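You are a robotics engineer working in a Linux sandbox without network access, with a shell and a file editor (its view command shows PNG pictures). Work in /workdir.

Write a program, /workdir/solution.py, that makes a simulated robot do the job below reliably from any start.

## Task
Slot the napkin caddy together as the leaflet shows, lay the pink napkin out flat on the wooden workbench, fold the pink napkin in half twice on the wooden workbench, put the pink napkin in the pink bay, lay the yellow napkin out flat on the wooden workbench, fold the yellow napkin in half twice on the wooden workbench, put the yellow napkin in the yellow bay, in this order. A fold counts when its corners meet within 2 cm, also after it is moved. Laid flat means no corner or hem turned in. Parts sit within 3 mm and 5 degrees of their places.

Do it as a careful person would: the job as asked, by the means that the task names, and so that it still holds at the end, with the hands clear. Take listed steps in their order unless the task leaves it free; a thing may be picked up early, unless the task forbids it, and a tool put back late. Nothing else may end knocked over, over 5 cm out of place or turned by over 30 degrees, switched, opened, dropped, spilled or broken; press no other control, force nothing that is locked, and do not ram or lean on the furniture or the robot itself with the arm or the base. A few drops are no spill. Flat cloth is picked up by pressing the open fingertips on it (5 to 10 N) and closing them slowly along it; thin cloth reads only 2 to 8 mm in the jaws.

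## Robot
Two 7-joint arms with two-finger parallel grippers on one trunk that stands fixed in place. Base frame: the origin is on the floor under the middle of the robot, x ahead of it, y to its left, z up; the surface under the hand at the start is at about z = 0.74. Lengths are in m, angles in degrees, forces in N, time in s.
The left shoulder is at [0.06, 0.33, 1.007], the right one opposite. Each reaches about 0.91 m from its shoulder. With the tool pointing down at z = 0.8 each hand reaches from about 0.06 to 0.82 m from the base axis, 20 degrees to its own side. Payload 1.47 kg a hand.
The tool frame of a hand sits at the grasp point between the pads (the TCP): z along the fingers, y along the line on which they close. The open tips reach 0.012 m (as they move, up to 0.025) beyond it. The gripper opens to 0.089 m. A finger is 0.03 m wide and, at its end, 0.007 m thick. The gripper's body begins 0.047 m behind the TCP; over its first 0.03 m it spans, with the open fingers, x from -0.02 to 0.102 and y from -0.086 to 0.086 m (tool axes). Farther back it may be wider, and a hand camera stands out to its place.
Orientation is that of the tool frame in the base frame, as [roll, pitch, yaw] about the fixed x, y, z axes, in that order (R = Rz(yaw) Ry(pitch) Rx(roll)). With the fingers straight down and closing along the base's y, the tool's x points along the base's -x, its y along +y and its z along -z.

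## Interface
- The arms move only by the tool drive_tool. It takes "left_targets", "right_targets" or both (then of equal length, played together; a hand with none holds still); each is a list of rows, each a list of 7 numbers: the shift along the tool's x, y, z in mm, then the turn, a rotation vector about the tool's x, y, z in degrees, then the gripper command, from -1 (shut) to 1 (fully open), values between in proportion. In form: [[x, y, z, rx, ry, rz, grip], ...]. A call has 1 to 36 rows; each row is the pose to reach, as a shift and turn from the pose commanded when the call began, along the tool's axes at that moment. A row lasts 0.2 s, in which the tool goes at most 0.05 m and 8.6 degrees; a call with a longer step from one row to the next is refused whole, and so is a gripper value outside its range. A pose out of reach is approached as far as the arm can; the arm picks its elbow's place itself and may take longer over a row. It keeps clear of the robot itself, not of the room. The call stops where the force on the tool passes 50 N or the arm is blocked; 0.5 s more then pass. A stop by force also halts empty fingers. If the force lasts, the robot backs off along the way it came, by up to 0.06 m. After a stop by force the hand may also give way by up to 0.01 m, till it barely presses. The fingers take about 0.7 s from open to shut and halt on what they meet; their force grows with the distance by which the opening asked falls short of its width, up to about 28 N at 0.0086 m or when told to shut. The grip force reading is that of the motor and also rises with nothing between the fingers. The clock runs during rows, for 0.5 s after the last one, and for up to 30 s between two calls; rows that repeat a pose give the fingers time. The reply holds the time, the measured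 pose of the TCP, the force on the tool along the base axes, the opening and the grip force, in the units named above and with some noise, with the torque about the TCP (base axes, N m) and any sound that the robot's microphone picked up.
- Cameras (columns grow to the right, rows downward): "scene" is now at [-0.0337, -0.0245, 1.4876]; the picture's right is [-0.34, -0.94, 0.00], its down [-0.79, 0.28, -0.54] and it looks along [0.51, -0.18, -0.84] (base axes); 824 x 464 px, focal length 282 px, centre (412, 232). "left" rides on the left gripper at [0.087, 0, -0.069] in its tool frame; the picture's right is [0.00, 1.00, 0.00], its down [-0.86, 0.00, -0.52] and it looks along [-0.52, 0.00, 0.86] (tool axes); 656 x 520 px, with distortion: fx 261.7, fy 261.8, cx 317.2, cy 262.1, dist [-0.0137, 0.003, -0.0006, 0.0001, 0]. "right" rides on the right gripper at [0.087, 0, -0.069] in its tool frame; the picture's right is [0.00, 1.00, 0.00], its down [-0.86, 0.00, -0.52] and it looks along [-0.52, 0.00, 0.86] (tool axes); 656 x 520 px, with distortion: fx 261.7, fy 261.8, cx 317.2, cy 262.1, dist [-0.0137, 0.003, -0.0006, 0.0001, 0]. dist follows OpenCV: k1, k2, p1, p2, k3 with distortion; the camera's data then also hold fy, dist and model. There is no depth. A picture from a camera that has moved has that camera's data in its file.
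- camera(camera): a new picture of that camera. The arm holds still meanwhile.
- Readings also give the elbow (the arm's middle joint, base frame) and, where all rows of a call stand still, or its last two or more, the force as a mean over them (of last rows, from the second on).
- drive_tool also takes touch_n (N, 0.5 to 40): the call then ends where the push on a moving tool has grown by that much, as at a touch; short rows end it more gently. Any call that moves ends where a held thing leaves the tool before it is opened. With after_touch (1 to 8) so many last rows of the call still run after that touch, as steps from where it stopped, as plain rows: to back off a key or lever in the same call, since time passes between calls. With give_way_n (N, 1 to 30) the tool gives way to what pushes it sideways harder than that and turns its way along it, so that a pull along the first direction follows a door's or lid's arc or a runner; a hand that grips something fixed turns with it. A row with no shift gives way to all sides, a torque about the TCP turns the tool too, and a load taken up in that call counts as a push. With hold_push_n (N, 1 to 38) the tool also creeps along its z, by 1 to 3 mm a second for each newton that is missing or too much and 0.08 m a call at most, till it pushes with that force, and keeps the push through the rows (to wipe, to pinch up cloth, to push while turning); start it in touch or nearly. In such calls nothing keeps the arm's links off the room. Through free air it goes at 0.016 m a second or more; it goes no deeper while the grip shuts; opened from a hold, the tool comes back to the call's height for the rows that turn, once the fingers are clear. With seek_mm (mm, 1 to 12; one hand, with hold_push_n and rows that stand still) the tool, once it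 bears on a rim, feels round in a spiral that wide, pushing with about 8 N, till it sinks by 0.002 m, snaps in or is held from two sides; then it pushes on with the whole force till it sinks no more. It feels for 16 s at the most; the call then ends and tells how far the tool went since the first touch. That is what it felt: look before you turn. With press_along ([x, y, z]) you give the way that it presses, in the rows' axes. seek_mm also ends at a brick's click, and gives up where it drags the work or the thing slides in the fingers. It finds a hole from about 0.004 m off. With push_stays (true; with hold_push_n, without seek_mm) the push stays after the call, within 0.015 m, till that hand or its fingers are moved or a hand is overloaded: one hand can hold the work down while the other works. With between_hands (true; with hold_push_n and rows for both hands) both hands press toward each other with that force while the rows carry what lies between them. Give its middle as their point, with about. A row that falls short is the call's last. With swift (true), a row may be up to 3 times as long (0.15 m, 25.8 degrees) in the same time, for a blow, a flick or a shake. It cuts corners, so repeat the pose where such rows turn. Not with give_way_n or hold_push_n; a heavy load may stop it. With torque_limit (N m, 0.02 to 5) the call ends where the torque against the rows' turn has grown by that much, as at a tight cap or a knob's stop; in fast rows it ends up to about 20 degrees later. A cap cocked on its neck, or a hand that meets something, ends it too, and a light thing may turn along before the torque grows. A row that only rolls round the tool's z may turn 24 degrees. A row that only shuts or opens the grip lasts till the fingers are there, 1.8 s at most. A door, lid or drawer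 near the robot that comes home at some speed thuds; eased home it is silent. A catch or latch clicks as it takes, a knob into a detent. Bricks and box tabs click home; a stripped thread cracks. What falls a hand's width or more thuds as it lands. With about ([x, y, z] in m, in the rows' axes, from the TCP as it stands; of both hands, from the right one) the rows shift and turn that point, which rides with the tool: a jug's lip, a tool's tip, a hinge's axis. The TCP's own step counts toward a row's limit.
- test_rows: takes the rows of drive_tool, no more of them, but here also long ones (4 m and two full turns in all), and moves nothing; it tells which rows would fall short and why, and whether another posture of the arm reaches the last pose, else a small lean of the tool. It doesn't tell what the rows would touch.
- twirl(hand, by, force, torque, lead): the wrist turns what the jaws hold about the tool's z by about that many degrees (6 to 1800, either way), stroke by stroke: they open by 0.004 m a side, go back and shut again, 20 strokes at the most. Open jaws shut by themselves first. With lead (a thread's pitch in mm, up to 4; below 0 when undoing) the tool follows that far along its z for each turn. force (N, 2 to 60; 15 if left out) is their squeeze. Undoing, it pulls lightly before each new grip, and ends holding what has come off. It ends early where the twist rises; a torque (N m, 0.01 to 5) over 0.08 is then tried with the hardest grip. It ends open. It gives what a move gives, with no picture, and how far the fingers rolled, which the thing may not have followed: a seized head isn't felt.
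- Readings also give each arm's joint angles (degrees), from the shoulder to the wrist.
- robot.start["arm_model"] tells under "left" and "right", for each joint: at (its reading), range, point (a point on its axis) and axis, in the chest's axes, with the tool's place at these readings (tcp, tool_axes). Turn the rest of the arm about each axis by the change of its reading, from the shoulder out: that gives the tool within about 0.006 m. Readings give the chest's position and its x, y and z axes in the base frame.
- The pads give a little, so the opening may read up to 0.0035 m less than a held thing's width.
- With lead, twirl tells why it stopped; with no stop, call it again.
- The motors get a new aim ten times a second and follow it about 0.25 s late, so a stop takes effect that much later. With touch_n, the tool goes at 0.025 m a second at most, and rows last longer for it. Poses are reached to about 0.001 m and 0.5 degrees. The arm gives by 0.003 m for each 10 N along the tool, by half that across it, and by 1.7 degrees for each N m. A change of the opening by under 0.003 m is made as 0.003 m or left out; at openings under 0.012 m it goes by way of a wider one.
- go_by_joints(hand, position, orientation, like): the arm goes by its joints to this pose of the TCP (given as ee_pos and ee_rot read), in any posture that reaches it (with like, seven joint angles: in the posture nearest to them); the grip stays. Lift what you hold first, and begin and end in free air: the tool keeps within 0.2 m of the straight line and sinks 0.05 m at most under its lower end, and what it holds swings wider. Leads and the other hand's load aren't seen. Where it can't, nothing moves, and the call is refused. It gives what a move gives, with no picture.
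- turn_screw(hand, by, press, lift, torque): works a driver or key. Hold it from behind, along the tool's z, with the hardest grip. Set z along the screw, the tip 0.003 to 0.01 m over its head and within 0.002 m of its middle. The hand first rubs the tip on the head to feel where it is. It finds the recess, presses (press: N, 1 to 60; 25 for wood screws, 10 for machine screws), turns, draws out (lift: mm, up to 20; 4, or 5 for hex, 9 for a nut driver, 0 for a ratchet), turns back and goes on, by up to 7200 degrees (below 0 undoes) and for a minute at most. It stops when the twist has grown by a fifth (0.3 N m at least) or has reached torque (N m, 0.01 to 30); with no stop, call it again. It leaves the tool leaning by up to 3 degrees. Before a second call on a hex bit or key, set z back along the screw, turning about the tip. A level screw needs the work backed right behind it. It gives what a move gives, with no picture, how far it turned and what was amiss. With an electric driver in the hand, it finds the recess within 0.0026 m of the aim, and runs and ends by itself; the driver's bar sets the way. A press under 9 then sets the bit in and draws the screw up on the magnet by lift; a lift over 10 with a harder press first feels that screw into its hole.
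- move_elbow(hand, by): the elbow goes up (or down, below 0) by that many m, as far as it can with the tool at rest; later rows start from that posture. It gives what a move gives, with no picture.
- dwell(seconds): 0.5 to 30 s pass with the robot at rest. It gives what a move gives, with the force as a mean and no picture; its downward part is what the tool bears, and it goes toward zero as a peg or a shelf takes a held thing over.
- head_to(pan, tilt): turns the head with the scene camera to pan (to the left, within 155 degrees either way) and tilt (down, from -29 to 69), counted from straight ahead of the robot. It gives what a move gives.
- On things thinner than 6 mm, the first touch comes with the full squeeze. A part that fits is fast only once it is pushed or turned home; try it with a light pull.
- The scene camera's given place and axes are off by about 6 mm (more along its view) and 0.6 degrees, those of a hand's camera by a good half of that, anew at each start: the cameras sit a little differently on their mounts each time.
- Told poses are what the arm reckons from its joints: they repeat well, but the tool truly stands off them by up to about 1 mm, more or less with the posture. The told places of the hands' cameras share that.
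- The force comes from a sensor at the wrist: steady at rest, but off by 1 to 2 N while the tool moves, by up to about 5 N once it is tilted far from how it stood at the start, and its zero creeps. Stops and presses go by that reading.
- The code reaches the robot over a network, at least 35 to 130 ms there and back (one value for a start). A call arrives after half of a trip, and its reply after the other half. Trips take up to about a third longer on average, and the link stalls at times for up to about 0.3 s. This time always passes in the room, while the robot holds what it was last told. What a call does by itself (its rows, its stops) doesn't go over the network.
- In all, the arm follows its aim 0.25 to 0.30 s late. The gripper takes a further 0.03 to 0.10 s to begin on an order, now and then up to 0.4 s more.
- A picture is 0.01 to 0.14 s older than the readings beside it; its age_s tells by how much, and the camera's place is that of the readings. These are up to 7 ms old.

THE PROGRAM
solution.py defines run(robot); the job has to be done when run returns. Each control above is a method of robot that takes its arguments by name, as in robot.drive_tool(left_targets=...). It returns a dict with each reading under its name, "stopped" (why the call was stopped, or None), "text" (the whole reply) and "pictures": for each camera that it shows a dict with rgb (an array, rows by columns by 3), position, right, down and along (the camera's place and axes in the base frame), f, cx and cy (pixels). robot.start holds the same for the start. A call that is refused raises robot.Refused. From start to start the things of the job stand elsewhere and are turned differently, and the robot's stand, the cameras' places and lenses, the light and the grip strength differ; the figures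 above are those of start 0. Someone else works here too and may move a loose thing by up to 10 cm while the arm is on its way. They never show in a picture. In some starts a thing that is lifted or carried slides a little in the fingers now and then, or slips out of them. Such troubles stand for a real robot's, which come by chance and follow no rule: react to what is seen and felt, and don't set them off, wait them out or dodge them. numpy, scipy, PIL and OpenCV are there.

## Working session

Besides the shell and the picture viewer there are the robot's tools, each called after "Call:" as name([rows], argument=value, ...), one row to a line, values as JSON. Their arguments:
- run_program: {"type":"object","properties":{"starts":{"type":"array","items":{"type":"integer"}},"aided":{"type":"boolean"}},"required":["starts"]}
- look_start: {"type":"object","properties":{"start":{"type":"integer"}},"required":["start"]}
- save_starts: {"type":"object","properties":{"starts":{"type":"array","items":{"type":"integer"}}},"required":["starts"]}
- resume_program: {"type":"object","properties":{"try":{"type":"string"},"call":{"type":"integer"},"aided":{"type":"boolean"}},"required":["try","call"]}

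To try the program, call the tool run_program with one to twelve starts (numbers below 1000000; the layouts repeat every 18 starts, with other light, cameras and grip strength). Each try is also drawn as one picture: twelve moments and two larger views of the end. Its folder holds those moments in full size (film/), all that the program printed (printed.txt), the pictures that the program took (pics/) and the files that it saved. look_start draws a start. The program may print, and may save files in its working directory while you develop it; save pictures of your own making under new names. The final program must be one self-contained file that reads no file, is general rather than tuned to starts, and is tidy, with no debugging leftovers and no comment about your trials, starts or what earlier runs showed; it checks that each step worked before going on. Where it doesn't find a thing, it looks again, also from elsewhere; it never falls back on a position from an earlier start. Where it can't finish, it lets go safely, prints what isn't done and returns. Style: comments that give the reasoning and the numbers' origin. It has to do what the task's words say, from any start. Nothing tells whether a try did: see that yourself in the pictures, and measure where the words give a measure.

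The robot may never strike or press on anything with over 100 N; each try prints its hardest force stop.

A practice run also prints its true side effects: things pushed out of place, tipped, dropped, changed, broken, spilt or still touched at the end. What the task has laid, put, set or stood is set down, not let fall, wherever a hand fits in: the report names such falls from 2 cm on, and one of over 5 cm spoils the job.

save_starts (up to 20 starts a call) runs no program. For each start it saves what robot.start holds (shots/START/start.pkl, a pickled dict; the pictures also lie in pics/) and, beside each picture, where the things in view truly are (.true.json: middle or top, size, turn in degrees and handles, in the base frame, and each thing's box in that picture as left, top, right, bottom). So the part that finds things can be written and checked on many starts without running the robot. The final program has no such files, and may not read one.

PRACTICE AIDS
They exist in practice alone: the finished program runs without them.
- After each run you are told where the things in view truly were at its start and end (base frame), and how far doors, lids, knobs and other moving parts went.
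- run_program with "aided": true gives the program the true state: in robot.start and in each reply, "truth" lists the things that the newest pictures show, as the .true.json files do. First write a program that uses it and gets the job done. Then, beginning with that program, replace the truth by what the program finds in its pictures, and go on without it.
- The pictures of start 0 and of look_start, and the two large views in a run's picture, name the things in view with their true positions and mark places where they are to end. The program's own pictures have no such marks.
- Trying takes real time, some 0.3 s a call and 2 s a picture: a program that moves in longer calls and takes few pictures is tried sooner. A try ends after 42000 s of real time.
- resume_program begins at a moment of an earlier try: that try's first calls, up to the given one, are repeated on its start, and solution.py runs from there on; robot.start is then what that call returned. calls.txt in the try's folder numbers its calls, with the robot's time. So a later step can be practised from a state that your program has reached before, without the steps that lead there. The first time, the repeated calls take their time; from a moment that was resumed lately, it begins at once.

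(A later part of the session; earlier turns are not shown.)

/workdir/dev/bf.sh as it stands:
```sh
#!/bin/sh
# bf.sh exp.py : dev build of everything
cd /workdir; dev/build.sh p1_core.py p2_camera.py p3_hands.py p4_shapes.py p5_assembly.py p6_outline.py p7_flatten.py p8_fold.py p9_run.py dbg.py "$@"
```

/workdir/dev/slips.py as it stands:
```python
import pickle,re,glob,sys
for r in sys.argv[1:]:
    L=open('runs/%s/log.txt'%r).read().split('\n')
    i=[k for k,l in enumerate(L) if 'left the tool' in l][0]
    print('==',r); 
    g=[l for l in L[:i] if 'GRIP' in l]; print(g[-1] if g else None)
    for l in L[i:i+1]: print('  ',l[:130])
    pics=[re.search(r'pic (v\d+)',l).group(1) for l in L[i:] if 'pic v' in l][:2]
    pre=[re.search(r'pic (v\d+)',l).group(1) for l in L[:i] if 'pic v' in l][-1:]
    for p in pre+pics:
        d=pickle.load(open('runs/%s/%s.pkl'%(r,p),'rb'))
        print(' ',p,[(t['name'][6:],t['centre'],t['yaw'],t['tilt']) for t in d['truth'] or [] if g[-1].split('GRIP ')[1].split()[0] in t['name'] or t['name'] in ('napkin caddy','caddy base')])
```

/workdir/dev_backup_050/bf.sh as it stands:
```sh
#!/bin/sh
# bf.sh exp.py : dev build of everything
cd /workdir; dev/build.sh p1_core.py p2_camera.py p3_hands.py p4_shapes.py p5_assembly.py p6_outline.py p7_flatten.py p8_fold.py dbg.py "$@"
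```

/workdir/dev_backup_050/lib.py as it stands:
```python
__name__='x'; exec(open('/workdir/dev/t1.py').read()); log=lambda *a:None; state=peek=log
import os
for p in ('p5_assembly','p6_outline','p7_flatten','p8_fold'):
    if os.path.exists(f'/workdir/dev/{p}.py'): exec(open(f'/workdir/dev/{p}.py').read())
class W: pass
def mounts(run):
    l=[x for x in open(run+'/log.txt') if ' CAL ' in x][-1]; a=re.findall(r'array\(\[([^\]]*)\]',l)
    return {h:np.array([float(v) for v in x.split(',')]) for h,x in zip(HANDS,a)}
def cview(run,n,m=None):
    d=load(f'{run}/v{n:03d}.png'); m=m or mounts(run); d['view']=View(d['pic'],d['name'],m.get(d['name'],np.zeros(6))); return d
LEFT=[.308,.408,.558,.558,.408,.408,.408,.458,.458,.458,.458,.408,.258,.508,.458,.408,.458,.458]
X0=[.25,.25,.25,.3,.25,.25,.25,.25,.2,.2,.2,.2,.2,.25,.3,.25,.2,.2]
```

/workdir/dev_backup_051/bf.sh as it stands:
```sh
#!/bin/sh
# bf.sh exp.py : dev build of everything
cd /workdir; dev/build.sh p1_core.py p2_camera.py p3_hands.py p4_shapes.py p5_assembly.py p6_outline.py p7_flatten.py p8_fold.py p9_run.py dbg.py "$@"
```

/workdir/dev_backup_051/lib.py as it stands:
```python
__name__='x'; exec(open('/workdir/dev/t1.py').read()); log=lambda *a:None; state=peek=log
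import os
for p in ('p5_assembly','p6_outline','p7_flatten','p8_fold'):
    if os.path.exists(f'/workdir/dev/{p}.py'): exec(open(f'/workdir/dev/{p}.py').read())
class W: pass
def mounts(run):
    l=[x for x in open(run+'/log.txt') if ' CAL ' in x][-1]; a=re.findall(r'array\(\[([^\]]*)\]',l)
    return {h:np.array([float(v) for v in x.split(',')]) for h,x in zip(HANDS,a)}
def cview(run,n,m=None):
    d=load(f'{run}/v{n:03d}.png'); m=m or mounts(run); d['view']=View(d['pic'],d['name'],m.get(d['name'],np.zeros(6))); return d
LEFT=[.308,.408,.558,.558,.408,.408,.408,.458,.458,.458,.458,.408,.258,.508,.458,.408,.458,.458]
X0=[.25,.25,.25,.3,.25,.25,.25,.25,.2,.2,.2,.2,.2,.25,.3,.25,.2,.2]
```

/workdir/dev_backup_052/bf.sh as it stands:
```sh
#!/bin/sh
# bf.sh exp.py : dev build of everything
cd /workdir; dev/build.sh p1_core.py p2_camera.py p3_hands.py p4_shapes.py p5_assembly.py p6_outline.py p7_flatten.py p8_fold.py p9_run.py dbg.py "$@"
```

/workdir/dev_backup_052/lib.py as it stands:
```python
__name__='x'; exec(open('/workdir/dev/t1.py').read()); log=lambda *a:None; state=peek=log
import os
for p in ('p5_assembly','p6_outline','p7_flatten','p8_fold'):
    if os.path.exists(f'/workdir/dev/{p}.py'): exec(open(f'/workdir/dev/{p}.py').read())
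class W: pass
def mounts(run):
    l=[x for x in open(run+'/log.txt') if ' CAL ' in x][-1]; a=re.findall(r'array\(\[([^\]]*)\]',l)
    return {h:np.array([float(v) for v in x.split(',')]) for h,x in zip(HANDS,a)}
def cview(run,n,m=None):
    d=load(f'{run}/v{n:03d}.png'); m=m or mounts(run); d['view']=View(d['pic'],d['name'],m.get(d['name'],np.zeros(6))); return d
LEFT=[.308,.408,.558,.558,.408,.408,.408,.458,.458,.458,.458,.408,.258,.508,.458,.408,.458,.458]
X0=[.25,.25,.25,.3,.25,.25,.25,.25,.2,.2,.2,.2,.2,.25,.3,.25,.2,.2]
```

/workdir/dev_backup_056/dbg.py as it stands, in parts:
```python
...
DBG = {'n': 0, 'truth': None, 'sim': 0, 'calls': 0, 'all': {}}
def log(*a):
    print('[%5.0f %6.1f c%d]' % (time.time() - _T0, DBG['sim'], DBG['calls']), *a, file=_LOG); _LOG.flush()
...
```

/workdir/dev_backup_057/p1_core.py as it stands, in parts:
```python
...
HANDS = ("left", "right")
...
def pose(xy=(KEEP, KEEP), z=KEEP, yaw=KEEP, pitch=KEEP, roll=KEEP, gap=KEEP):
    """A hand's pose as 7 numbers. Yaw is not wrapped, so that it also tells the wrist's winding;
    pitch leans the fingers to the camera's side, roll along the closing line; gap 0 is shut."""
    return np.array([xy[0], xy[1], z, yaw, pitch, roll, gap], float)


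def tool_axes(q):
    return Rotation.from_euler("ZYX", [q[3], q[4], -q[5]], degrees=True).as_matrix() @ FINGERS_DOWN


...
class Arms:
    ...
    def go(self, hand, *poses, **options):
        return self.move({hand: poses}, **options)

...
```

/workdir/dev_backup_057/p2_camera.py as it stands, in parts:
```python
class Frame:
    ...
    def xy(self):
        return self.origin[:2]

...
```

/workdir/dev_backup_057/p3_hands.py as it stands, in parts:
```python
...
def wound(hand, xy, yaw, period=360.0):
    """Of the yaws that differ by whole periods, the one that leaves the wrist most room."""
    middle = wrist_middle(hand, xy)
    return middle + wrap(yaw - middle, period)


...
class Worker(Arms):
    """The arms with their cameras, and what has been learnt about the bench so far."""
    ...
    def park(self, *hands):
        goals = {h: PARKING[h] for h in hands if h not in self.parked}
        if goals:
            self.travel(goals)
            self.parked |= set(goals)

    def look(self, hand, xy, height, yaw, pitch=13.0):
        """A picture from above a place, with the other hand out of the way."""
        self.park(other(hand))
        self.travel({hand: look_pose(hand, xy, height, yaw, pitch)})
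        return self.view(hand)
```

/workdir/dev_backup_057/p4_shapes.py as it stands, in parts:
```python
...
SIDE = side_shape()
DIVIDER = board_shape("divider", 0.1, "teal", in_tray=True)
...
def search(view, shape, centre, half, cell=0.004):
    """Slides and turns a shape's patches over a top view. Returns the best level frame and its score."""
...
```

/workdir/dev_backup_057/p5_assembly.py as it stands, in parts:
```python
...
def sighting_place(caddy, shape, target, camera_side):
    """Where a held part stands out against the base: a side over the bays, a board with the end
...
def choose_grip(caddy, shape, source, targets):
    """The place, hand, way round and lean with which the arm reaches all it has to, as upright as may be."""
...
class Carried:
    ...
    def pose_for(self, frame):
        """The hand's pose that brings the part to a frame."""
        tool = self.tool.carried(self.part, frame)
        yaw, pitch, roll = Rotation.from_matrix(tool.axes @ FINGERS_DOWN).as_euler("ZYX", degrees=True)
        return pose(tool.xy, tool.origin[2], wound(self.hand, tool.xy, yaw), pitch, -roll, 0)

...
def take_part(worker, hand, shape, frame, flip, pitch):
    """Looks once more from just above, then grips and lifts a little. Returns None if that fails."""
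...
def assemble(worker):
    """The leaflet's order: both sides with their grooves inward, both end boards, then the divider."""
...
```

```bash
cd /workdir; sed -i "s/if '\] LIP' in l:/if '] LIP [' in l:/" dev/h8.py; python3 dev/h8.py 'runs/058_start*' 2>&1 | cut -c1-200; cat dev/p6_outline.py
```

```text
058 156 p 51 z 9 10 0 14 lip [16, 16] f1 [5, 4] sh [10, 8] [7, 7] F 24 32 f2 17 bay 9  
058 156 y 86 z 10 9 0 0 lip [16, 16] f1 [5, 2] sh [12, 12] [7, 7] F f2 256 bay -  the first fold o
058 156 y 111 z 12 11 3 0 lip [16, 16] f1 [3, 4] sh [7, 7] [9, 8] F 24 36 f2 8 bay 21  
058 157 p 53 z 9 8 4 0 lip [16, 16] f1 [2, 4] sh [9, 8] [15, 15] F 24 35 f2 13 bay 17  
058 157 y 86 z 10 6 0 0 lip [16, 16] f1 [6, 3] sh [10, 10] [13, 13] F 24 35 f2 20 bay 13  
058 158 p 62 z 11 5 1 5 lip [16, 16] f1 [2, 5] sh [10, 10] [5, 5] F 19 32 f2 7 bay 10  
058 158 y 89 z 11 10 9 6 lip [16, 16] f1 [7, 3] sh [11, 7] [6, 6] F 24 32 f2 17 bay 10  
058 159 p 46 z 10 10 0 6 lip [16, 16] f1 [3, 6] sh [7, 7] [7, 6] F 21 32 f2 10 bay 12  
058 159 y 86 z 10 10 0 3 lip [16, 16] f1 [17, 2] sh [9, 7] [6, 6] F 23 32 f2 25 bay 12  
058 160 p 64 z 1 4 0 5 lip [0, 19] f1 None sh F f2 - bay -  the hem of the p
058 160 p 73 z 9 5 5 8 lip [15, 15] f1 [5, 3] sh [8, 8] [6, 6] F 25 37 f2 9 bay 8  
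058 160 y 109 z 11 5 0 7 lip [15, 15] f1 [4, 4] sh [8, 7] [10, 9] F 25 31 f2 13 bay 8  
058 162 p 55 z 9 7 5 0 lip [15, 15] f1 [4, 10] sh [8, 7] [6, 5] F 25 36 f2 9 bay 11  
058 162 y 100 z 3 6 0 0 lip [21, 21] f1 [24, 29] sh [8, 8] [7, 7] F 25 f2 36 bay -  the second fold 
058 162 y 117 z 8 8 1 3 lip [15, 15] f1 [10, 8] sh [10, 9] [9, 9] F f2 254 bay -  the first fold o
058 162 y 139 z 9 15 8 8 lip [15, 15] f1 [4, 3] sh [10, 10] [7, 7] F 25 36 f2 10 bay 9  
058 165 p 61 z 8 5 0 0 lip [15, 15] f1 [4, 8] sh [11, 10] [18, 13] F 19 f2 27 bay -  the second fold 
058 165 p 80 z 8 12 0 5 lip [15, 15] f1 [5, 6] sh [12, 11] [8, 7] F 23 30 f2 19 bay 14  
058 165 y 107 z 9 9 0 4 lip [15, 15] f1 [1, 3] sh [10, 8] [7, 6] F 19 30 f2 20 bay 10  
058 167 p 60 z 13 11 0 7 lip [15, 15] f1 [2, 3] sh [10, 10] [10, 10] F 19 40 40 40 f2 13 bay -  the pink napkin 
058 167 p 82 z 9 9 9 0 lip [15, 15] f1 [6, 7] sh [12, 12] [12, 11] F 25 40 40 37 f2 9 bay 24  
058 167 y 124 z 10 8 0 2 lip [15, 15] f1 [2, 2] sh [10, 10] [9, 9] F 19 31 f2 11 bay 8  


NAPKIN = 0.2555             # side of a napkin, measured on one lying flat
DOT_PITCH = 0.00884         # its dots form a square lattice that runs along the diagonals


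def fit_line(points):
    """Middle, direction (first to last point) and scatter of a run of points."""
    middle = points.mean(0)
    _, spread, axes = np.linalg.svd(points - middle, full_matrices=False)
    along = axes[0] * np.sign(axes[0] @ (points[-1] - points[0]) or 1.0)
    return middle, along, spread[1] / np.sqrt(len(points))


def crossing(point_a, along_a, point_b, along_b):
    return point_a + along_a * np.linalg.lstsq(np.column_stack([along_a, -along_b]), point_b - point_a, rcond=None)[0][0]


def paleness(rgb):
    """Peaks on the white dots of either napkin, whatever the shade."""
    red, green = hues(rgb, 0.6)
    return -np.abs(red - green)


class Outline:
    """A napkin's silhouette on a top view: points 1 mm apart, anticlockwise from above."""

    def __init__(self, top, mask):
        self.top, self.mask = top, mask
        contour = max(cv2.findContours(mask.astype(np.uint8), cv2.RETR_EXTERNAL, cv2.CHAIN_APPROX_NONE)[0], key=len)
        points = top.place(ndimage.gaussian_filter1d(contour[:, 0, ::-1].astype(float), 1.2, axis=0, mode="wrap"))
        following = np.roll(points, -1, 0)
        area = np.sum(points[:, 0] * following[:, 1] - points[:, 1] * following[:, 0]) / 2
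        points = points if area > 0 else points[::-1]
        loop = np.vstack([points, points[:1]])
        run = np.concatenate([[0], np.cumsum(np.linalg.norm(np.diff(loop, axis=0), axis=1))])
        self.points = np.column_stack([np.interp(np.arange(0, run[-1], 0.001), run, c) for c in loop.T])
        self.area = mask.sum() * top.cell ** 2
        self.middle = top.grid[mask].mean(0)
        self.dots = paleness(top.rgb)
        self.whole = not (ndimage.binary_dilation(mask, iterations=3) & ~top.seen).any()

    def run(self, start, stop):
        return self.points[np.arange(start, stop, 1 if stop > start else -1) % len(self.points)]

    def hem(self, index, reach=14):
        """The point of the outline at an index, and the outward normal there."""
        middle, along, _ = fit_line(self.run(index - reach, index + reach + 1))
        return middle, np.array([along[1], -along[0]])

    def leaves(self, start, out):
        """Where a straight way from inside leaves the cloth."""
        way = start + np.arange(0, 0.25, 0.001)[:, None] * out
        return way[(self.top.sample(self.mask, way) > 0.5).argmin()]

    def touches(self, outline, within=0.015):
        return outline is not None and cKDTree(self.points).query(outline.points)[0].min() < within

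    def rectangle(self):
        """The rectangle that the outline follows, with each side on the median of its stretch of
        outline. Returns its corners, anticlockwise, and how far each is from the cloth."""
        corners = cv2.boxPoints(cv2.minAreaRect(self.points.astype(np.float32) * 1000)).astype(float) / 1000
        corners = corners[np.argsort([heading(c - self.middle) for c in corners])]
        sides = []
        for a, b in zip(corners, np.roll(corners, -1, 0)):
            along, length = unit(b - a), np.linalg.norm(b - a)
            offset = self.points - a
            run, depth = offset @ along, offset @ [-along[1], along[0]]
            near = (np.abs(run / length - 0.5) < 0.38) & (depth < 0.03)
            if near.sum() < 20:
                sides.append((a, along))
                continue
            line = cv2.fitLine(self.points[near].astype(np.float32) * 1000, cv2.DIST_L1, 0, 0.01, 0.001).ravel()
            sides.append((line[2:] / 1000, line[:2]))
        corners = np.array([crossing(*sides[k - 1], *sides[k]) for k in range(4)])
        return corners, cKDTree(self.points).query(corners)[0]

    def lattice(self, place, radius=0.011):
        """Direction (mod 90 degrees) and clearness of the dot lattice round a place."""
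        offset = self.top.grid - place
        near = self.mask & (np.abs(offset).max(2) < 2.5 * radius)
        near &= ndimage.binary_erosion(self.mask, iterations=2)
        if near.sum() < 100:
            return 0.0, 0.0
        offset = offset[near]
        weight = np.exp(-(offset ** 2).sum(1) / (2 * radius ** 2))
        dots = self.dots[near] - np.average(self.dots[near], weights=weight)
        angles = np.arange(0, 180, 3.0)
        along = offset @ direction(angles)
        # A raised patch looks coarser and a sloping one finer, so three pitches are tried.
        waves = np.max([np.abs((weight * dots) @ np.exp(2j * np.pi * along / (DOT_PITCH * k))) for k in (0.88, 1.0, 1.12)], 0)
        both = np.sqrt(waves[:30] * waves[30:]) / np.sqrt(weight.sum() * (weight * dots ** 2).sum())
        return angles[both.argmax()], both.max()

    def corners(self):
        """Every sharp bend of the outline, with how much it looks like a corner of the cloth itself."""
        back, ahead = np.roll(self.points, 25, 0) - self.points, np.roll(self.points, -25, 0) - self.points
        opening = np.degrees(np.arctan2(ahead[:, 0] * back[:, 1] - ahead[:, 1] * back[:, 0], (back * ahead).sum(1))) % 360
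        smooth = ndimage.gaussian_filter1d(opening, 3, mode="wrap")
        found = []
        for index in np.flatnonzero((smooth == ndimage.minimum_filter1d(smooth, 41, mode="wrap")) & (smooth < 135)):
            first, second = fit_line(self.run(index - 10, index - 42)), fit_line(self.run(index + 10, index + 42))
            out = -unit(first[1] + second[1])
            near = self.run(index - 12, index + 13)
            index += int((near @ out).argmax()) - 12
            tip = self.points[index % len(self.points)]
            angle = np.degrees(np.arccos(np.clip(first[1] @ second[1], -1, 1)))
            rows, clear = self.lattice(tip - 0.024 * out)
            skew = [abs(wrap(heading(leg[1]) - rows - 45, 90)) for leg in (first, second)]
            found.append(dict(index=index % len(self.points), tip=tip, out=out, angle=angle, skew=skew, clear=clear,
                              blunt=(crossing(*first[:2], *second[:2]) - tip) @ out, rough=max(first[2], second[2])))
        return found


def napkin_outline(view, colour, centre, half, z, allowed=None, cell=0.001, least=0.005):
    """The largest patch of a napkin's colour, with its white dots filled in; None if there is none."""
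    top = TopView(view, centre, half, z, cell)
    mask = colour_masks(top.rgb, top.wood)[colour] & top.seen
    if allowed is not None:
        mask &= allowed(top)
    mask = mask.astype(np.uint8)
    mask = cv2.morphologyEx(mask, cv2.MORPH_CLOSE, cv2.getStructuringElement(cv2.MORPH_ELLIPSE, (7, 7)))
    mask = cv2.morphologyEx(mask, cv2.MORPH_OPEN, np.ones((3, 3), np.uint8))
    labels, count = ndimage.label(mask)
    if count == 0:
        return None
    sizes = np.bincount(labels.ravel())[1:]
    if sizes.max() < least / top.cell ** 2:
        return None
    return Outline(top, ndimage.binary_fill_holes(labels == sizes.argmax() + 1))


class Rectangle:
    """A flat or folded napkin: its middle, its size along its axes, and their yaw nearest to a guess."""

    def __init__(self, outline, yaw):
        corners, self.gaps = outline.rectangle()
        sides = np.roll(corners, -1, 0) - corners
        turns = np.array([wrap(heading(side) - yaw, 90) for side in sides])
        self.yaw = yaw + np.average(turns, weights=np.linalg.norm(sides, axis=1))
        self.ahead, self.left = direction(self.yaw), direction(self.yaw + 90)
        self.middle = corners.mean(0)
        axes = np.column_stack([self.ahead, self.left])
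        self.size = 2 * np.abs((corners - self.middle) @ axes).mean(0)
        self.points = (outline.points - self.middle) @ axes
        # Where the cloth reaches farthest along the diagonals: far left, far right, near left, near right.
        self.tips = self.points[(self.points @ [[1, 1, -1, -1], [1, -1, 1, -1]]).argmax(0)]
        beyond = (np.abs(self.points) - self.size / 2).max(1)
        self.bulge, self.dent = beyond.max(), -beyond.min()
        log('RECT', self.middle, round(self.yaw, 1), (self.size * 1000).round(1), (self.gaps * 1000).round(1), round(self.bulge * 1000, 1), round(self.dent * 1000, 1), 'spans', (1000 * np.array([self.end_spans(0), self.end_spans(1)])).round().ravel(), 'far', round(1000 * np.linalg.norm(self.tips[0] - self.tips[1]), 1))

    def span(self, axis, aside):
        """The cloth's extent along an axis, so far beside the middle."""
        band = self.points[np.abs(self.points[:, 1 - axis] - aside) < 0.008, axis]
        return np.median(band[band > 0]) - np.median(band[band < 0]) if (band > 0).any() and (band < 0).any() else 0.0

    def end_spans(self, axis):
        """The extent along an axis close to either side, where the corners show in it."""
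        return np.array([self.span(axis, side * (self.size[1 - axis] / 2 - 0.02)) for side in (1, -1)])

    def fits(self, size, under, over, rough):
        """True if no side is more than under or over a size, and the outline strays by no more than rough."""
        off = self.size - size
        return (off + under).min() > 0 and off.max() < over and max(self.gaps.max(), self.bulge, self.dent) < rough


def bench_edge(top, outward):
    """The edge of the bench's top that faces along a base axis, as a point and its outward normal, or None.
    Red less blue is over twice as high on the wood as on the floor, also where the wood is overexposed."""
    masks = colour_masks(top.rgb, top.wood)
    warmth = ndimage.gaussian_filter(top.rgb[..., 0].astype(float) - top.rgb[..., 2], 1)
    labels, count = ndimage.label(top.seen & (warmth > 0.58 * np.median(warmth[masks["wood"] & top.seen])))
    if count == 0:
        return None
    bench = labels == np.bincount(labels.ravel())[1:].argmax() + 1
    depth = np.where(bench, top.grid @ outward, -np.inf)
    last = bench & (depth == depth.max(np.abs(outward).argmax(), keepdims=True))
    hidden = ndimage.binary_opening(masks["pink"] | masks["yellow"]) | ~top.seen
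    points = top.grid[last & ~ndimage.binary_dilation(hidden, iterations=4, border_value=1)]
    inliers = points
    for tolerance in (0.01, 0.004, 0.002):
        if len(inliers) < 50:
            return None
        line = cv2.fitLine(inliers.astype(np.float32) * 1000, cv2.DIST_L1, 0, 0.01, 0.001).ravel().astype(float)
        point, normal = line[2:] / 1000, np.array([line[1], -line[0]])
        inliers = points[np.abs((points - point) @ normal) < tolerance]
    normal *= np.sign(normal @ outward)
    return (point + top.cell / 2 * normal, normal) if normal @ outward > 0.95 and len(inliers) > len(points) / 2 else None
```

```bash
cd /workdir; cat > dev/k1.py <<'E'
import re,glob,sys,ast
import numpy as np
for f in sorted(sum((glob.glob(a+'/log.txt') for a in sys.argv[1:]),[])):
    order=None; out=''
    for l in open(f):
        m=re.search(r'STATE (FLAT|FOLD1|FOLD2|LOW2|INBAY) .*(\[\[.*\]\])',l)
        if not m: continue
        c=np.array(ast.literal_eval(m[2]))
        if m[1]=='FLAT':
            far=np.argsort(-c[:,0]); o=sorted(far[:2],key=lambda i:-c[i,1])+sorted(far[2:],key=lambda i:-c[i,1]); order=[o[3],o[1],o[0],o[2]]
            if out: print(out)
            out=f[5:8]+' '+f[14:17]
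            continue
        c=c[order]*1000; d=(c-c[0]).round().astype(int)
        sp=max(np.linalg.norm(a-b) for a in c for b in c); s2=max(np.linalg.norm((a-b)[:2]) for a in c for b in c)
        if m[1]=='FOLD1': out+=' F1 BD%s AC%s'%(d[1].tolist(),(d[2]-d[3]).tolist())
        elif m[1]!='LOW2': out+=' |%s z%d %s %.0f/%.0f'%(m[1][0:2],c[0,2]-741,' '.join(','.join(map(str,x)) for x in d[1:]),sp,s2)
    if out: print(out.replace(', ',','))
E
python3 dev/k1.py 'runs/058*' | sed 's/, /,/g'
```

```text
058 156 F1 BD[-1,-4,1] AC[-2,-1,5] |FO z3 -1,-3,3 6,3,2 8,8,12 17/14 |IN z11 6,-4,-2 1,3,-3 7,4,-3 9/9
058 156
058 156 F1 BD[-1,-4,0] AC[-2,-2,0] |FO z0 -1,-4,0 2,-1,6 2,-2,7 8/4 |IN z20 -10,16,-8 -9,15,-12 -13,11,-12 21/19
058 157 F1 BD[1,-4,1] AC[1,1,1] |FO z0 1,-4,1 10,-8,4 8,-6,5 13/13 |IN z20 2,-5,-7 -7,-10,-12 6,-1,-11 17/16
058 157 F1 BD[-2,-2,2] AC[-6,1,0] |FO z0 0,0,2 4,-2,8 13,1,15 20/13 |IN z19 0,3,-5 3,5,-11 6,3,-11 13/7
058 158 F1 BD[0,-5,2] AC[-2,-1,0] |FO z5 0,-5,2 4,-1,5 4,-1,6 7/6 |IN z16 2,-7,-6 -3,-3,-8 6,1,-8 10/10
058 158 F1 BD[1,3,-1] AC[-6,3,3] |FO z5 1,5,-1 3,6,1 10,12,7 17/16 |IN z11 -1,0,-1 -1,1,-3 3,-8,-3 10/10
058 159 F1 BD[-5,-3,2] AC[-2,-2,0] |FO z3 -5,-1,2 5,-3,1 5,-3,2 10/10 |IN z12 3,-2,-1 -5,-5,-4 6,0,-4 12/12
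058 159 F1 BD[-1,1,1] AC[-12,-8,9] |FO z3 -2,1,1 7,5,12 20,2,12 25/22 |IN z17 -1,0,-1 -2,-5,-9 7,-3,-9 12/9
058 160
058 160 F1 BD[0,-2,2] AC[-2,-4,-1] |FO z2 0,-3,3 3,4,2 5,4,3 9/9 |IN z12 5,-3,-3 3,3,-2 7,3,-3 8/8
058 160 F1 BD[3,-1,2] AC[1,-4,1] |FO z6 2,-1,0 4,9,5 5,7,10 13/10 |IN z14 1,0,-1 2,-5,-5 -2,-5,-6 8/6
058 162 F1 BD[2,-5,8] AC[-3,-3,0] |FO z0 2,-4,5 6,0,5 7,-2,5 9/7 |IN z16 -3,-6,-4 -9,-4,-4 -9,-5,-5 11/10
058 162 F1 BD[-24,15,5] AC[-20,6,12]
058 162
058 162 F1 BD[1,-3,0] AC[-4,0,1] |FO z0 1,-4,0 2,-2,4 5,2,7 10/7 |IN z16 2,0,-1 1,0,-8 0,-5,-8 9/5
058 165 F1 BD[-1,4,7] AC[-1,-3,2]
058 165 F1 BD[3,5,0] AC[1,2,5] |FO z4 2,5,0 4,5,3 2,15,12 19/15 |IN z14 -1,3,-1 6,4,-4 6,10,-7 14/12
058 165 F1 BD[-1,0,3] AC[-1,0,1] |FO z1 -1,1,3 6,-1,7 10,4,17 20/11 |IN z16 -2,2,-3 4,3,-8 6,2,-8 10/8
058 167 F1 BD[-2,-2,1] AC[-2,0,0] |FO z3 -2,-2,1 5,4,8 5,6,9 13/11
058 167 F1 BD[-2,-5,4] AC[-6,-2,-1] |FO z0 -2,-4,4 1,-2,6 6,0,6 9/9 |IN z27 17,-4,-14 14,-2,-19 15,1,-19 24/17
058 167 F1 BD[0,-2,1] AC[-1,-1,2] |FO z2 0,-2,1 6,1,2 8,1,7 11/9 |IN z14 0,2,-2 7,2,-2 2,1,-6 8/7
```

```bash
cd /workdir; for s in 156 167 159 157 165; do grep -B1 "STATE INBAY\|STATE LOW2\|STATE FOLD2" runs/058_start$s/log.txt | grep -o "pic v[0-9]*\|STATE [A-Z0-9]*" | tr '\n' ' '; echo " <- $s"; done; cat dev/zoomc.py | head -30
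```

```text
STATE FOLD2 pic v055 STATE LOW2 pic v067 STATE INBAY STATE FOLD2 pic v115 STATE LOW2 pic v127 STATE INBAY  <- 156
STATE FOLD2 pic v064 STATE LOW2 STATE FOLD2 pic v086 STATE LOW2 pic v101 STATE INBAY STATE FOLD2 pic v128 STATE LOW2 pic v140 STATE INBAY  <- 167
STATE FOLD2 pic v050 STATE LOW2 pic v063 STATE INBAY STATE FOLD2 pic v090 STATE LOW2 pic v103 STATE INBAY  <- 159
STATE FOLD2 pic v057 STATE LOW2 pic v069 STATE INBAY STATE FOLD2 pic v090 STATE LOW2 pic v102 STATE INBAY  <- 157
STATE FOLD2 pic v084 STATE LOW2 pic v096 STATE INBAY STATE FOLD2 pic v111 STATE LOW2 pic v123 STATE INBAY  <- 165
exec(open('/workdir/dev/lib.py').read())
# zoomc.py px half run:colour:n,... : raw-picture zoom round the true corners (mean), labelled
px=int(sys.argv[1]); half=float(sys.argv[2]); ims=[]
for a in sys.argv[3:]:
    r,col,ns=a.split(':'); r='/workdir/runs/'+r.replace('_','_start'); m=mounts(r) if ' CAL ' in open(r+'/log.txt').read() else {'x':0}
    for n in ns.split(','):
        d=cview(r,int(n),m); T=thing(d,{'p':'pink','y':'yellow'}[col]+' napkin'); v=d['view']
        if T is None: ims.append(cv2.resize(v.rgb[20:480,88:548],(px,px))); continue
        c=np.array(T['own_corners']); mid=np.median(c,0); u=v.project(mid); h=half*262/np.linalg.norm(mid-v.frame.origin); k=px/2/h
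        im=cv2.warpAffine(v.rgb,np.array([[k,0,px/2-k*u[0]],[0,k,px/2-k*u[1]]]),(px,px),flags=cv2.INTER_CUBIC)
        for i,p in enumerate(c):
            q=tuple(int(x) for x in (v.project(p)-u)*k+px/2); cv2.circle(im,q,2,(0,0,255),-1); cv2.putText(im,'%d:%d'%(i,round((p[2]-c[:,2].min())*1000)),(q[0]+3,q[1]-3),0,0.4,(0,0,255),1)
        cv2.putText(im,'%s v%s'%(a.split(':')[0][-3:],n),(2,px-4),0,0.45,(0,255,0),1); ims.append(im)
n=1800//px; grid([ims[i:i+n] for i in range(0,len(ims),n)],'/workdir/dev/v.png')
```

```bash
cd /workdir; python3 dev/zoomc.py 300 0.045 058_156:y:114,115,127 058_156:p:54,55,67 058_167:p:85,86,101 058_159:y:89,90,103 058_157:y:89,90,102 058_165:y:110,111,123
```

```text
(no output)
```

View /workdir/dev/v.png

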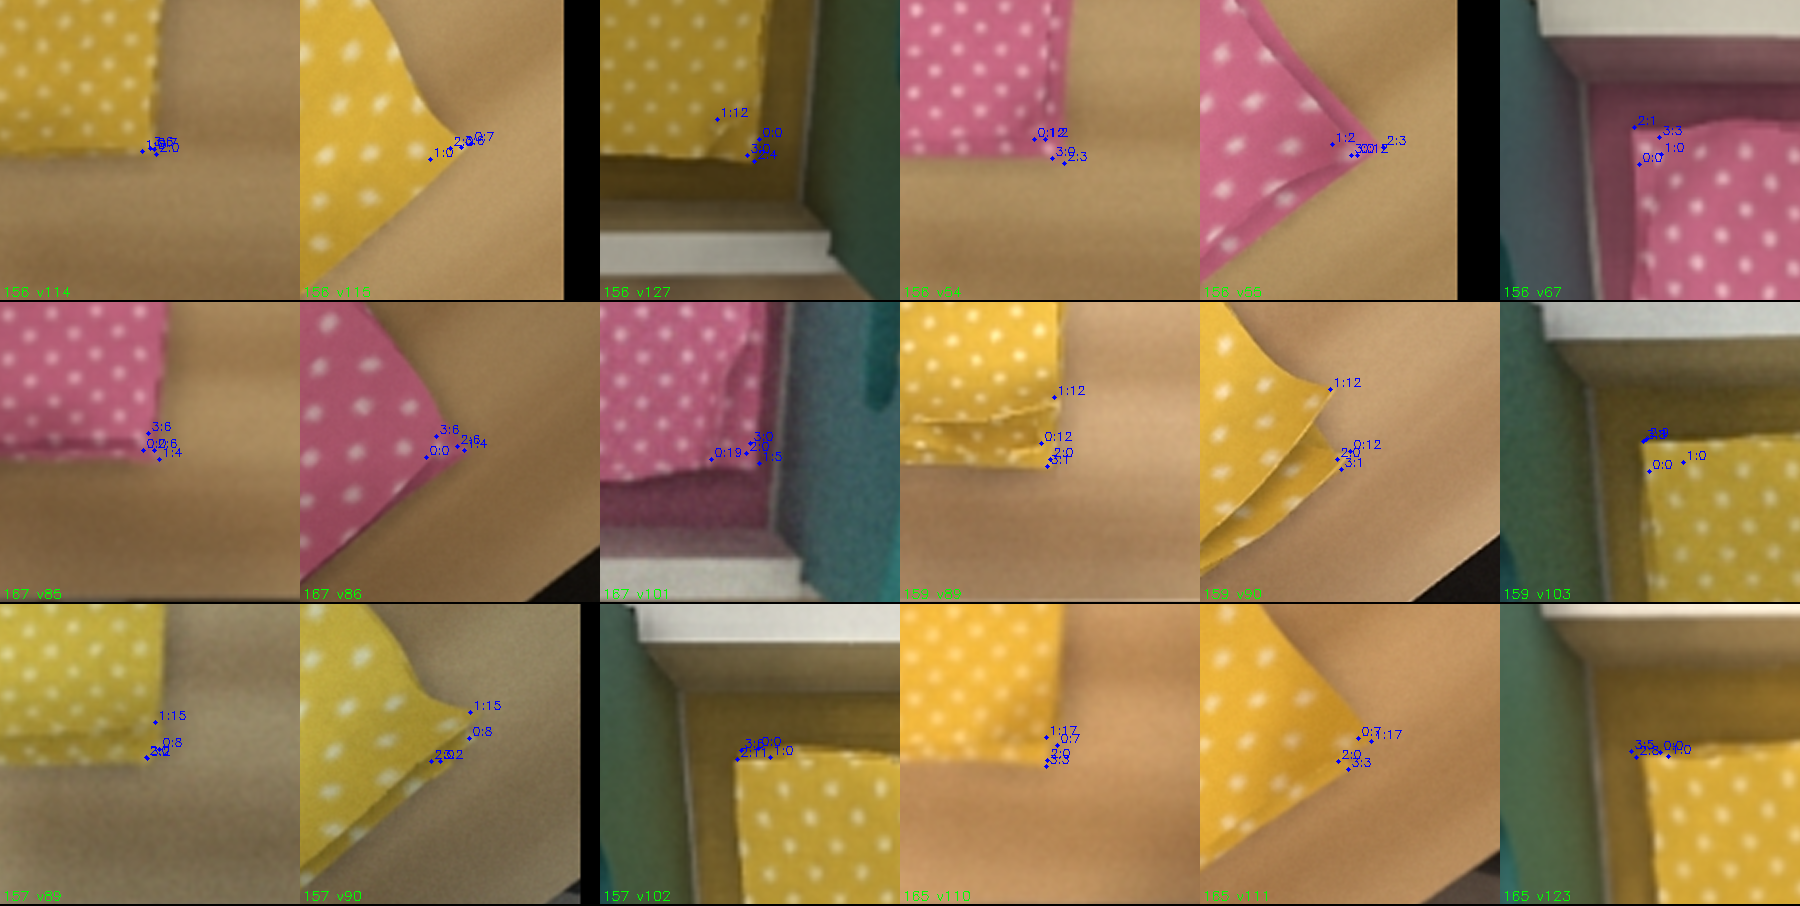

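```bash
cd /workdir; for s in 156 167; do grep "TP \|FACE\|OVER\|STATE FOLD2\|NOTE shade" runs/058_start$s/log.txt | cut -d']' -f2- | cut -c1-110 | tail -32 | head -$([ $s = 167 ] && echo 20 || echo 32) | tail -16; echo; done; grep "NOTE shade" runs/058_start159/log.txt runs/058_start157/log.txt runs/058_start165/log.txt | cut -d' ' -f1,4-
```

```text
 NOTE shade1 [12, 7] False
 NOTE shade1 [8, 8] True
 FACE 0.0024
 NOTE shade 12 True
 STATE FOLD2 open 0.26 top 0.753 d [7, 4, 7, 1, 7, 6] [[0.27, 0.026, 0.748], [0.268, 0.028, 0.741], [0.267, 0.
 FACE 0.0036
 TP face v117 left D -16,-1,23 BAC -11,2,-10 -8,2,-9 -2,3,-14 sp 15
 TP lifted v118 left D -16,-1,21 BAC -10,1,-9 -8,2,-8 -1,2,-10 sp 13
 TP around v119 right D -47,0,11 BAC -9,-1,-11 -8,-1,-7 -11,-2,1 sp 14
 TP shut v120 right D -46,1,10 BAC -10,-1,-10 -9,-2,-6 -12,-2,2 sp 14
 OVER [0.0032, 0.0032]
 TP lgone v121 right D -44,1,14 BAC -4,-19,-13 4,-24,-9 40,-33,-9 sp 52
 TP upright v122 right D -43,8,12 BAC -13,-10,-11 -10,-23,-6 -1,-36,-2 sp 36
 TP turned v124 right D -42,7,12 BAC -13,-10,-11 -10,-20,-7 -2,-36,-2 sp 36
 TP laid v125 right D -42,6,11 BAC -13,-13,-9 -10,-19,-4 -16,-17,2 sp 24
 TP up v126 right D -44,-41,112 BAC -13,-15,4 -12,-16,8 -15,-11,9 sp 21

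 FACE 0.004
 FACE 0.004
 FACE 0.0037
 TP face v91 left D -11,-1,26 BAC -2,1,-26 -1,2,-23 3,2,-20 sp 26
 TP lifted v92 left D -11,0,25 BAC -3,0,-23 -1,1,-20 3,2,-18 sp 23
 TP around v93 right D -43,1,16 BAC -23,0,-3 -20,-1,-1 -18,-2,4 sp 23
 TP shut v94 right D -42,0,15 BAC -23,0,-2 -21,-1,-1 -19,-2,5 sp 23
 OVER [0.0031, 0.0031]
 TP lgone v95 right D -41,-24,20 BAC 21,-9,-11 33,-1,-13 43,-4,-5 sp 44
 TP upright v96 right D -54,2,17 BAC 1,-28,-3 18,-36,0 17,-37,6 sp 41
 TP turned v98 right D -49,9,13 BAC -8,-34,4 6,-42,6 5,-43,12 sp 45
 TP laid v99 right D -46,7,9 BAC -21,-17,9 -16,-24,13 -17,-21,18 sp 32
 TP up v100 right D -48,-43,105 BAC -17,-8,12 -14,-7,18 -15,-4,19 sp 24
 NOTE shade1 [10, 9] True
 FACE 0.0019
 NOTE shade 21 True

runs/058_start159/log.txt:[ 561.5 c339] NOTE shade1 [7, 6] True
runs/058_start159/log.txt:[ 597.9 c359] NOTE shade 8 True
runs/058_start159/log.txt:[ c685] NOTE shade1 [9, 6] True
runs/058_start159/log.txt:[ c704] NOTE shade 22 True
runs/058_start157/log.txt:[ 705.1 c403] NOTE shade1 [9, 15] True
runs/058_start157/log.txt:[ 741.0 c422] NOTE shade 10 True
runs/058_start157/log.txt:[ c683] NOTE shade1 [10, 13] True
runs/058_start157/log.txt:[ c702] NOTE shade 21 True
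runs/058_start165/log.txt:[ 853.9 c502] NOTE shade1 [10, 19] True
runs/058_start165/log.txt:[ 891.1 c522] NOTE shade 37 True
runs/058_start165/log.txt:[ c826] NOTE shade1 [12, 8] True
runs/058_start165/log.txt:[ c847] NOTE shade 17 True
runs/058_start165/log.txt:[ c1032] NOTE shade1 [9, 6] True
runs/058_start165/log.txt:[ c1053] NOTE shade 18 True
```

```bash
cd /workdir; python3 dev/k1.py 'runs/057*' 'runs/056*' | sed 's/, /,/g' | grep IN | cut -c1-150
```

```text
056 132 F1 BD[-2,3,13] AC[-1,2,0] |FO z0 -2,2,7 9,-5,6 10,0,10 14/13 |IN z10 4,-1,-2 -7,-7,-1 -4,-1,-2 13/13
056 132 F1 BD[0,-2,1] AC[-5,0,1] |FO z0 0,-1,1 10,-7,2 14,-6,3 16/15 |IN z10 -1,2,-1 7,6,-2 6,4,-2 9/9
056 133 F1 BD[7,0,4] AC[-1,-2,0] |FO z0 7,0,3 10,2,8 17,5,19 26/18 |IN z15 -7,-1,-5 -9,-2,-7 1,2,-7 12/11
056 133 F1 BD[3,1,4] AC[0,-3,1] |FO z0 3,0,4 11,0,6 11,0,11 16/11 |IN z22 -2,1,-11 7,3,-12 1,0,-14 14/9
056 134 F1 BD[-1,2,0] AC[-3,4,2] |FO z0 -2,1,0 7,-4,6 14,4,4 17/16 |IN z22 3,-3,-3 -4,-8,-14 1,0,-14 17/9
056 134 F1 BD[-4,-6,0] AC[0,-3,1] |FO z0 -5,-6,0 3,-12,3 2,-13,4 14/13 |IN z16 -6,8,-5 2,12,-8 -1,12,-8 15/12
056 136 F1 BD[24,21,21] AC[-5,-1,-1] |FO z1 28,21,0 19,-2,11 11,1,14 35/35 |IN z16 -25,24,-7 -1,-2,-8 8,1,-8 40/40
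056 136 F1 BD[5,-7,6] AC[-6,-3,6] |FO z3 5,-7,3 11,-7,2 14,-5,8 17/15 |IN z15 4,7,-7 6,8,-7 8,8,-7 13/11
056 138 F1 BD[-6,5,0] AC[-1,5,3] |FO z0 -5,6,0 9,-1,3 11,7,6 17/16 |IN z14 4,4,1 -6,-1,-5 4,8,-6 13/13
056 139 F1 BD[1,-1,1] AC[-1,-6,6] |FO z0 1,-1,2 12,-6,4 12,-5,10 16/13 |IN z16 2,0,-4 -5,-2,-7 1,0,-8 9/7
056 139 F1 BD[11,4,4] AC[-8,-4,-4] |FO z4 12,5,4 11,-8,5 19,-9,1 21/21 |IN z13 10,-7,-4 6,9,-4 9,10,-5 17/17
056 140 F1 BD[-8,1,3] AC[4,1,6] |FO z0 -7,1,4 7,-2,6 7,-1,15 18/14 |IN z14 8,-1,1 5,-2,-5 8,1,-6 10/8
056 140 F1 BD[-2,2,0] AC[-3,-4,3] |FO z4 -2,0,0 12,-4,2 15,-4,5 18/17 |IN z10 -3,-1,-1 6,3,-2 3,0,-2 10/10
056 143 F1 BD[-2,-2,5] AC[-3,-7,0] |FO z0 -2,-2,5 4,0,10 7,-5,8 12/9 |IN z19 3,-3,-6 2,0,-9 7,-2,-11 13/7
```

```bash
cd /workdir; cp -r dev dev_backup_058 2>/dev/null
cat > dev/exp59.py <<'E'
# where do boards come to rest when they leave the fingers on the way?
_fit=fit_part
def fit_part(worker, shape, source, places):
    rng=np.random.default_rng(DBG['salt']+DBG['calls'])
    DBG['k']=DBG.get('k',0)+(shape is not SIDE)
    if shape is SIDE or (DBG['k']==1 and DBG['salt']%2): return _fit(worker, shape, source, places)
    targets = [place(worker.caddy) for place in places]
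    target, hand, flip, pitch = choose_grip(worker.caddy, shape, source, targets)
    place = places[targets.index(target)]
    part = take_part(worker, hand, shape, source, flip, pitch)
    if part is None: return None
    goal=part.pose_for(sighting_place(worker.caddy, shape, target, tool_axes(part.pose_for(target))[:, 0]))
    h=0.93 if shape is DIVIDER or rng.random()<0.4 else 0.875
    t=rng.uniform(0,0.9); here=worker.aim[hand].copy(); mid=here+t*(goal-here)
    worker.go(hand,pose(z=h),pose(mid,h,*mid[3:]),pose(goal,h,*goal[3:6],0.013),pose(),pose(),step=0.03)
    worker.go(hand,pose(z=1.0))
    v=worker.look(hand,(mid[:2]+goal[:2])/2,0.32,wound(hand,mid[:2],target.yaw+90,180))
    log('DROP',shape.name,hand,pitch,h,'t %.2f'%t,'from',mid[:2].round(3),'v',DBG['n'],'caddy',worker.caddy.xy.round(3),[(x['centre'],x['yaw'],x['tilt']) for x in DBG['truth'] if x['name']=='caddy '+shape.name])
    return place
def _run(robot):
    w=Worker(robot)
    try: assemble(w)
    except Failed as e: log('FAILED',e)
    w.park(*HANDS)
E
dev/bf.sh exp59.py
```

```text
(no output)
```

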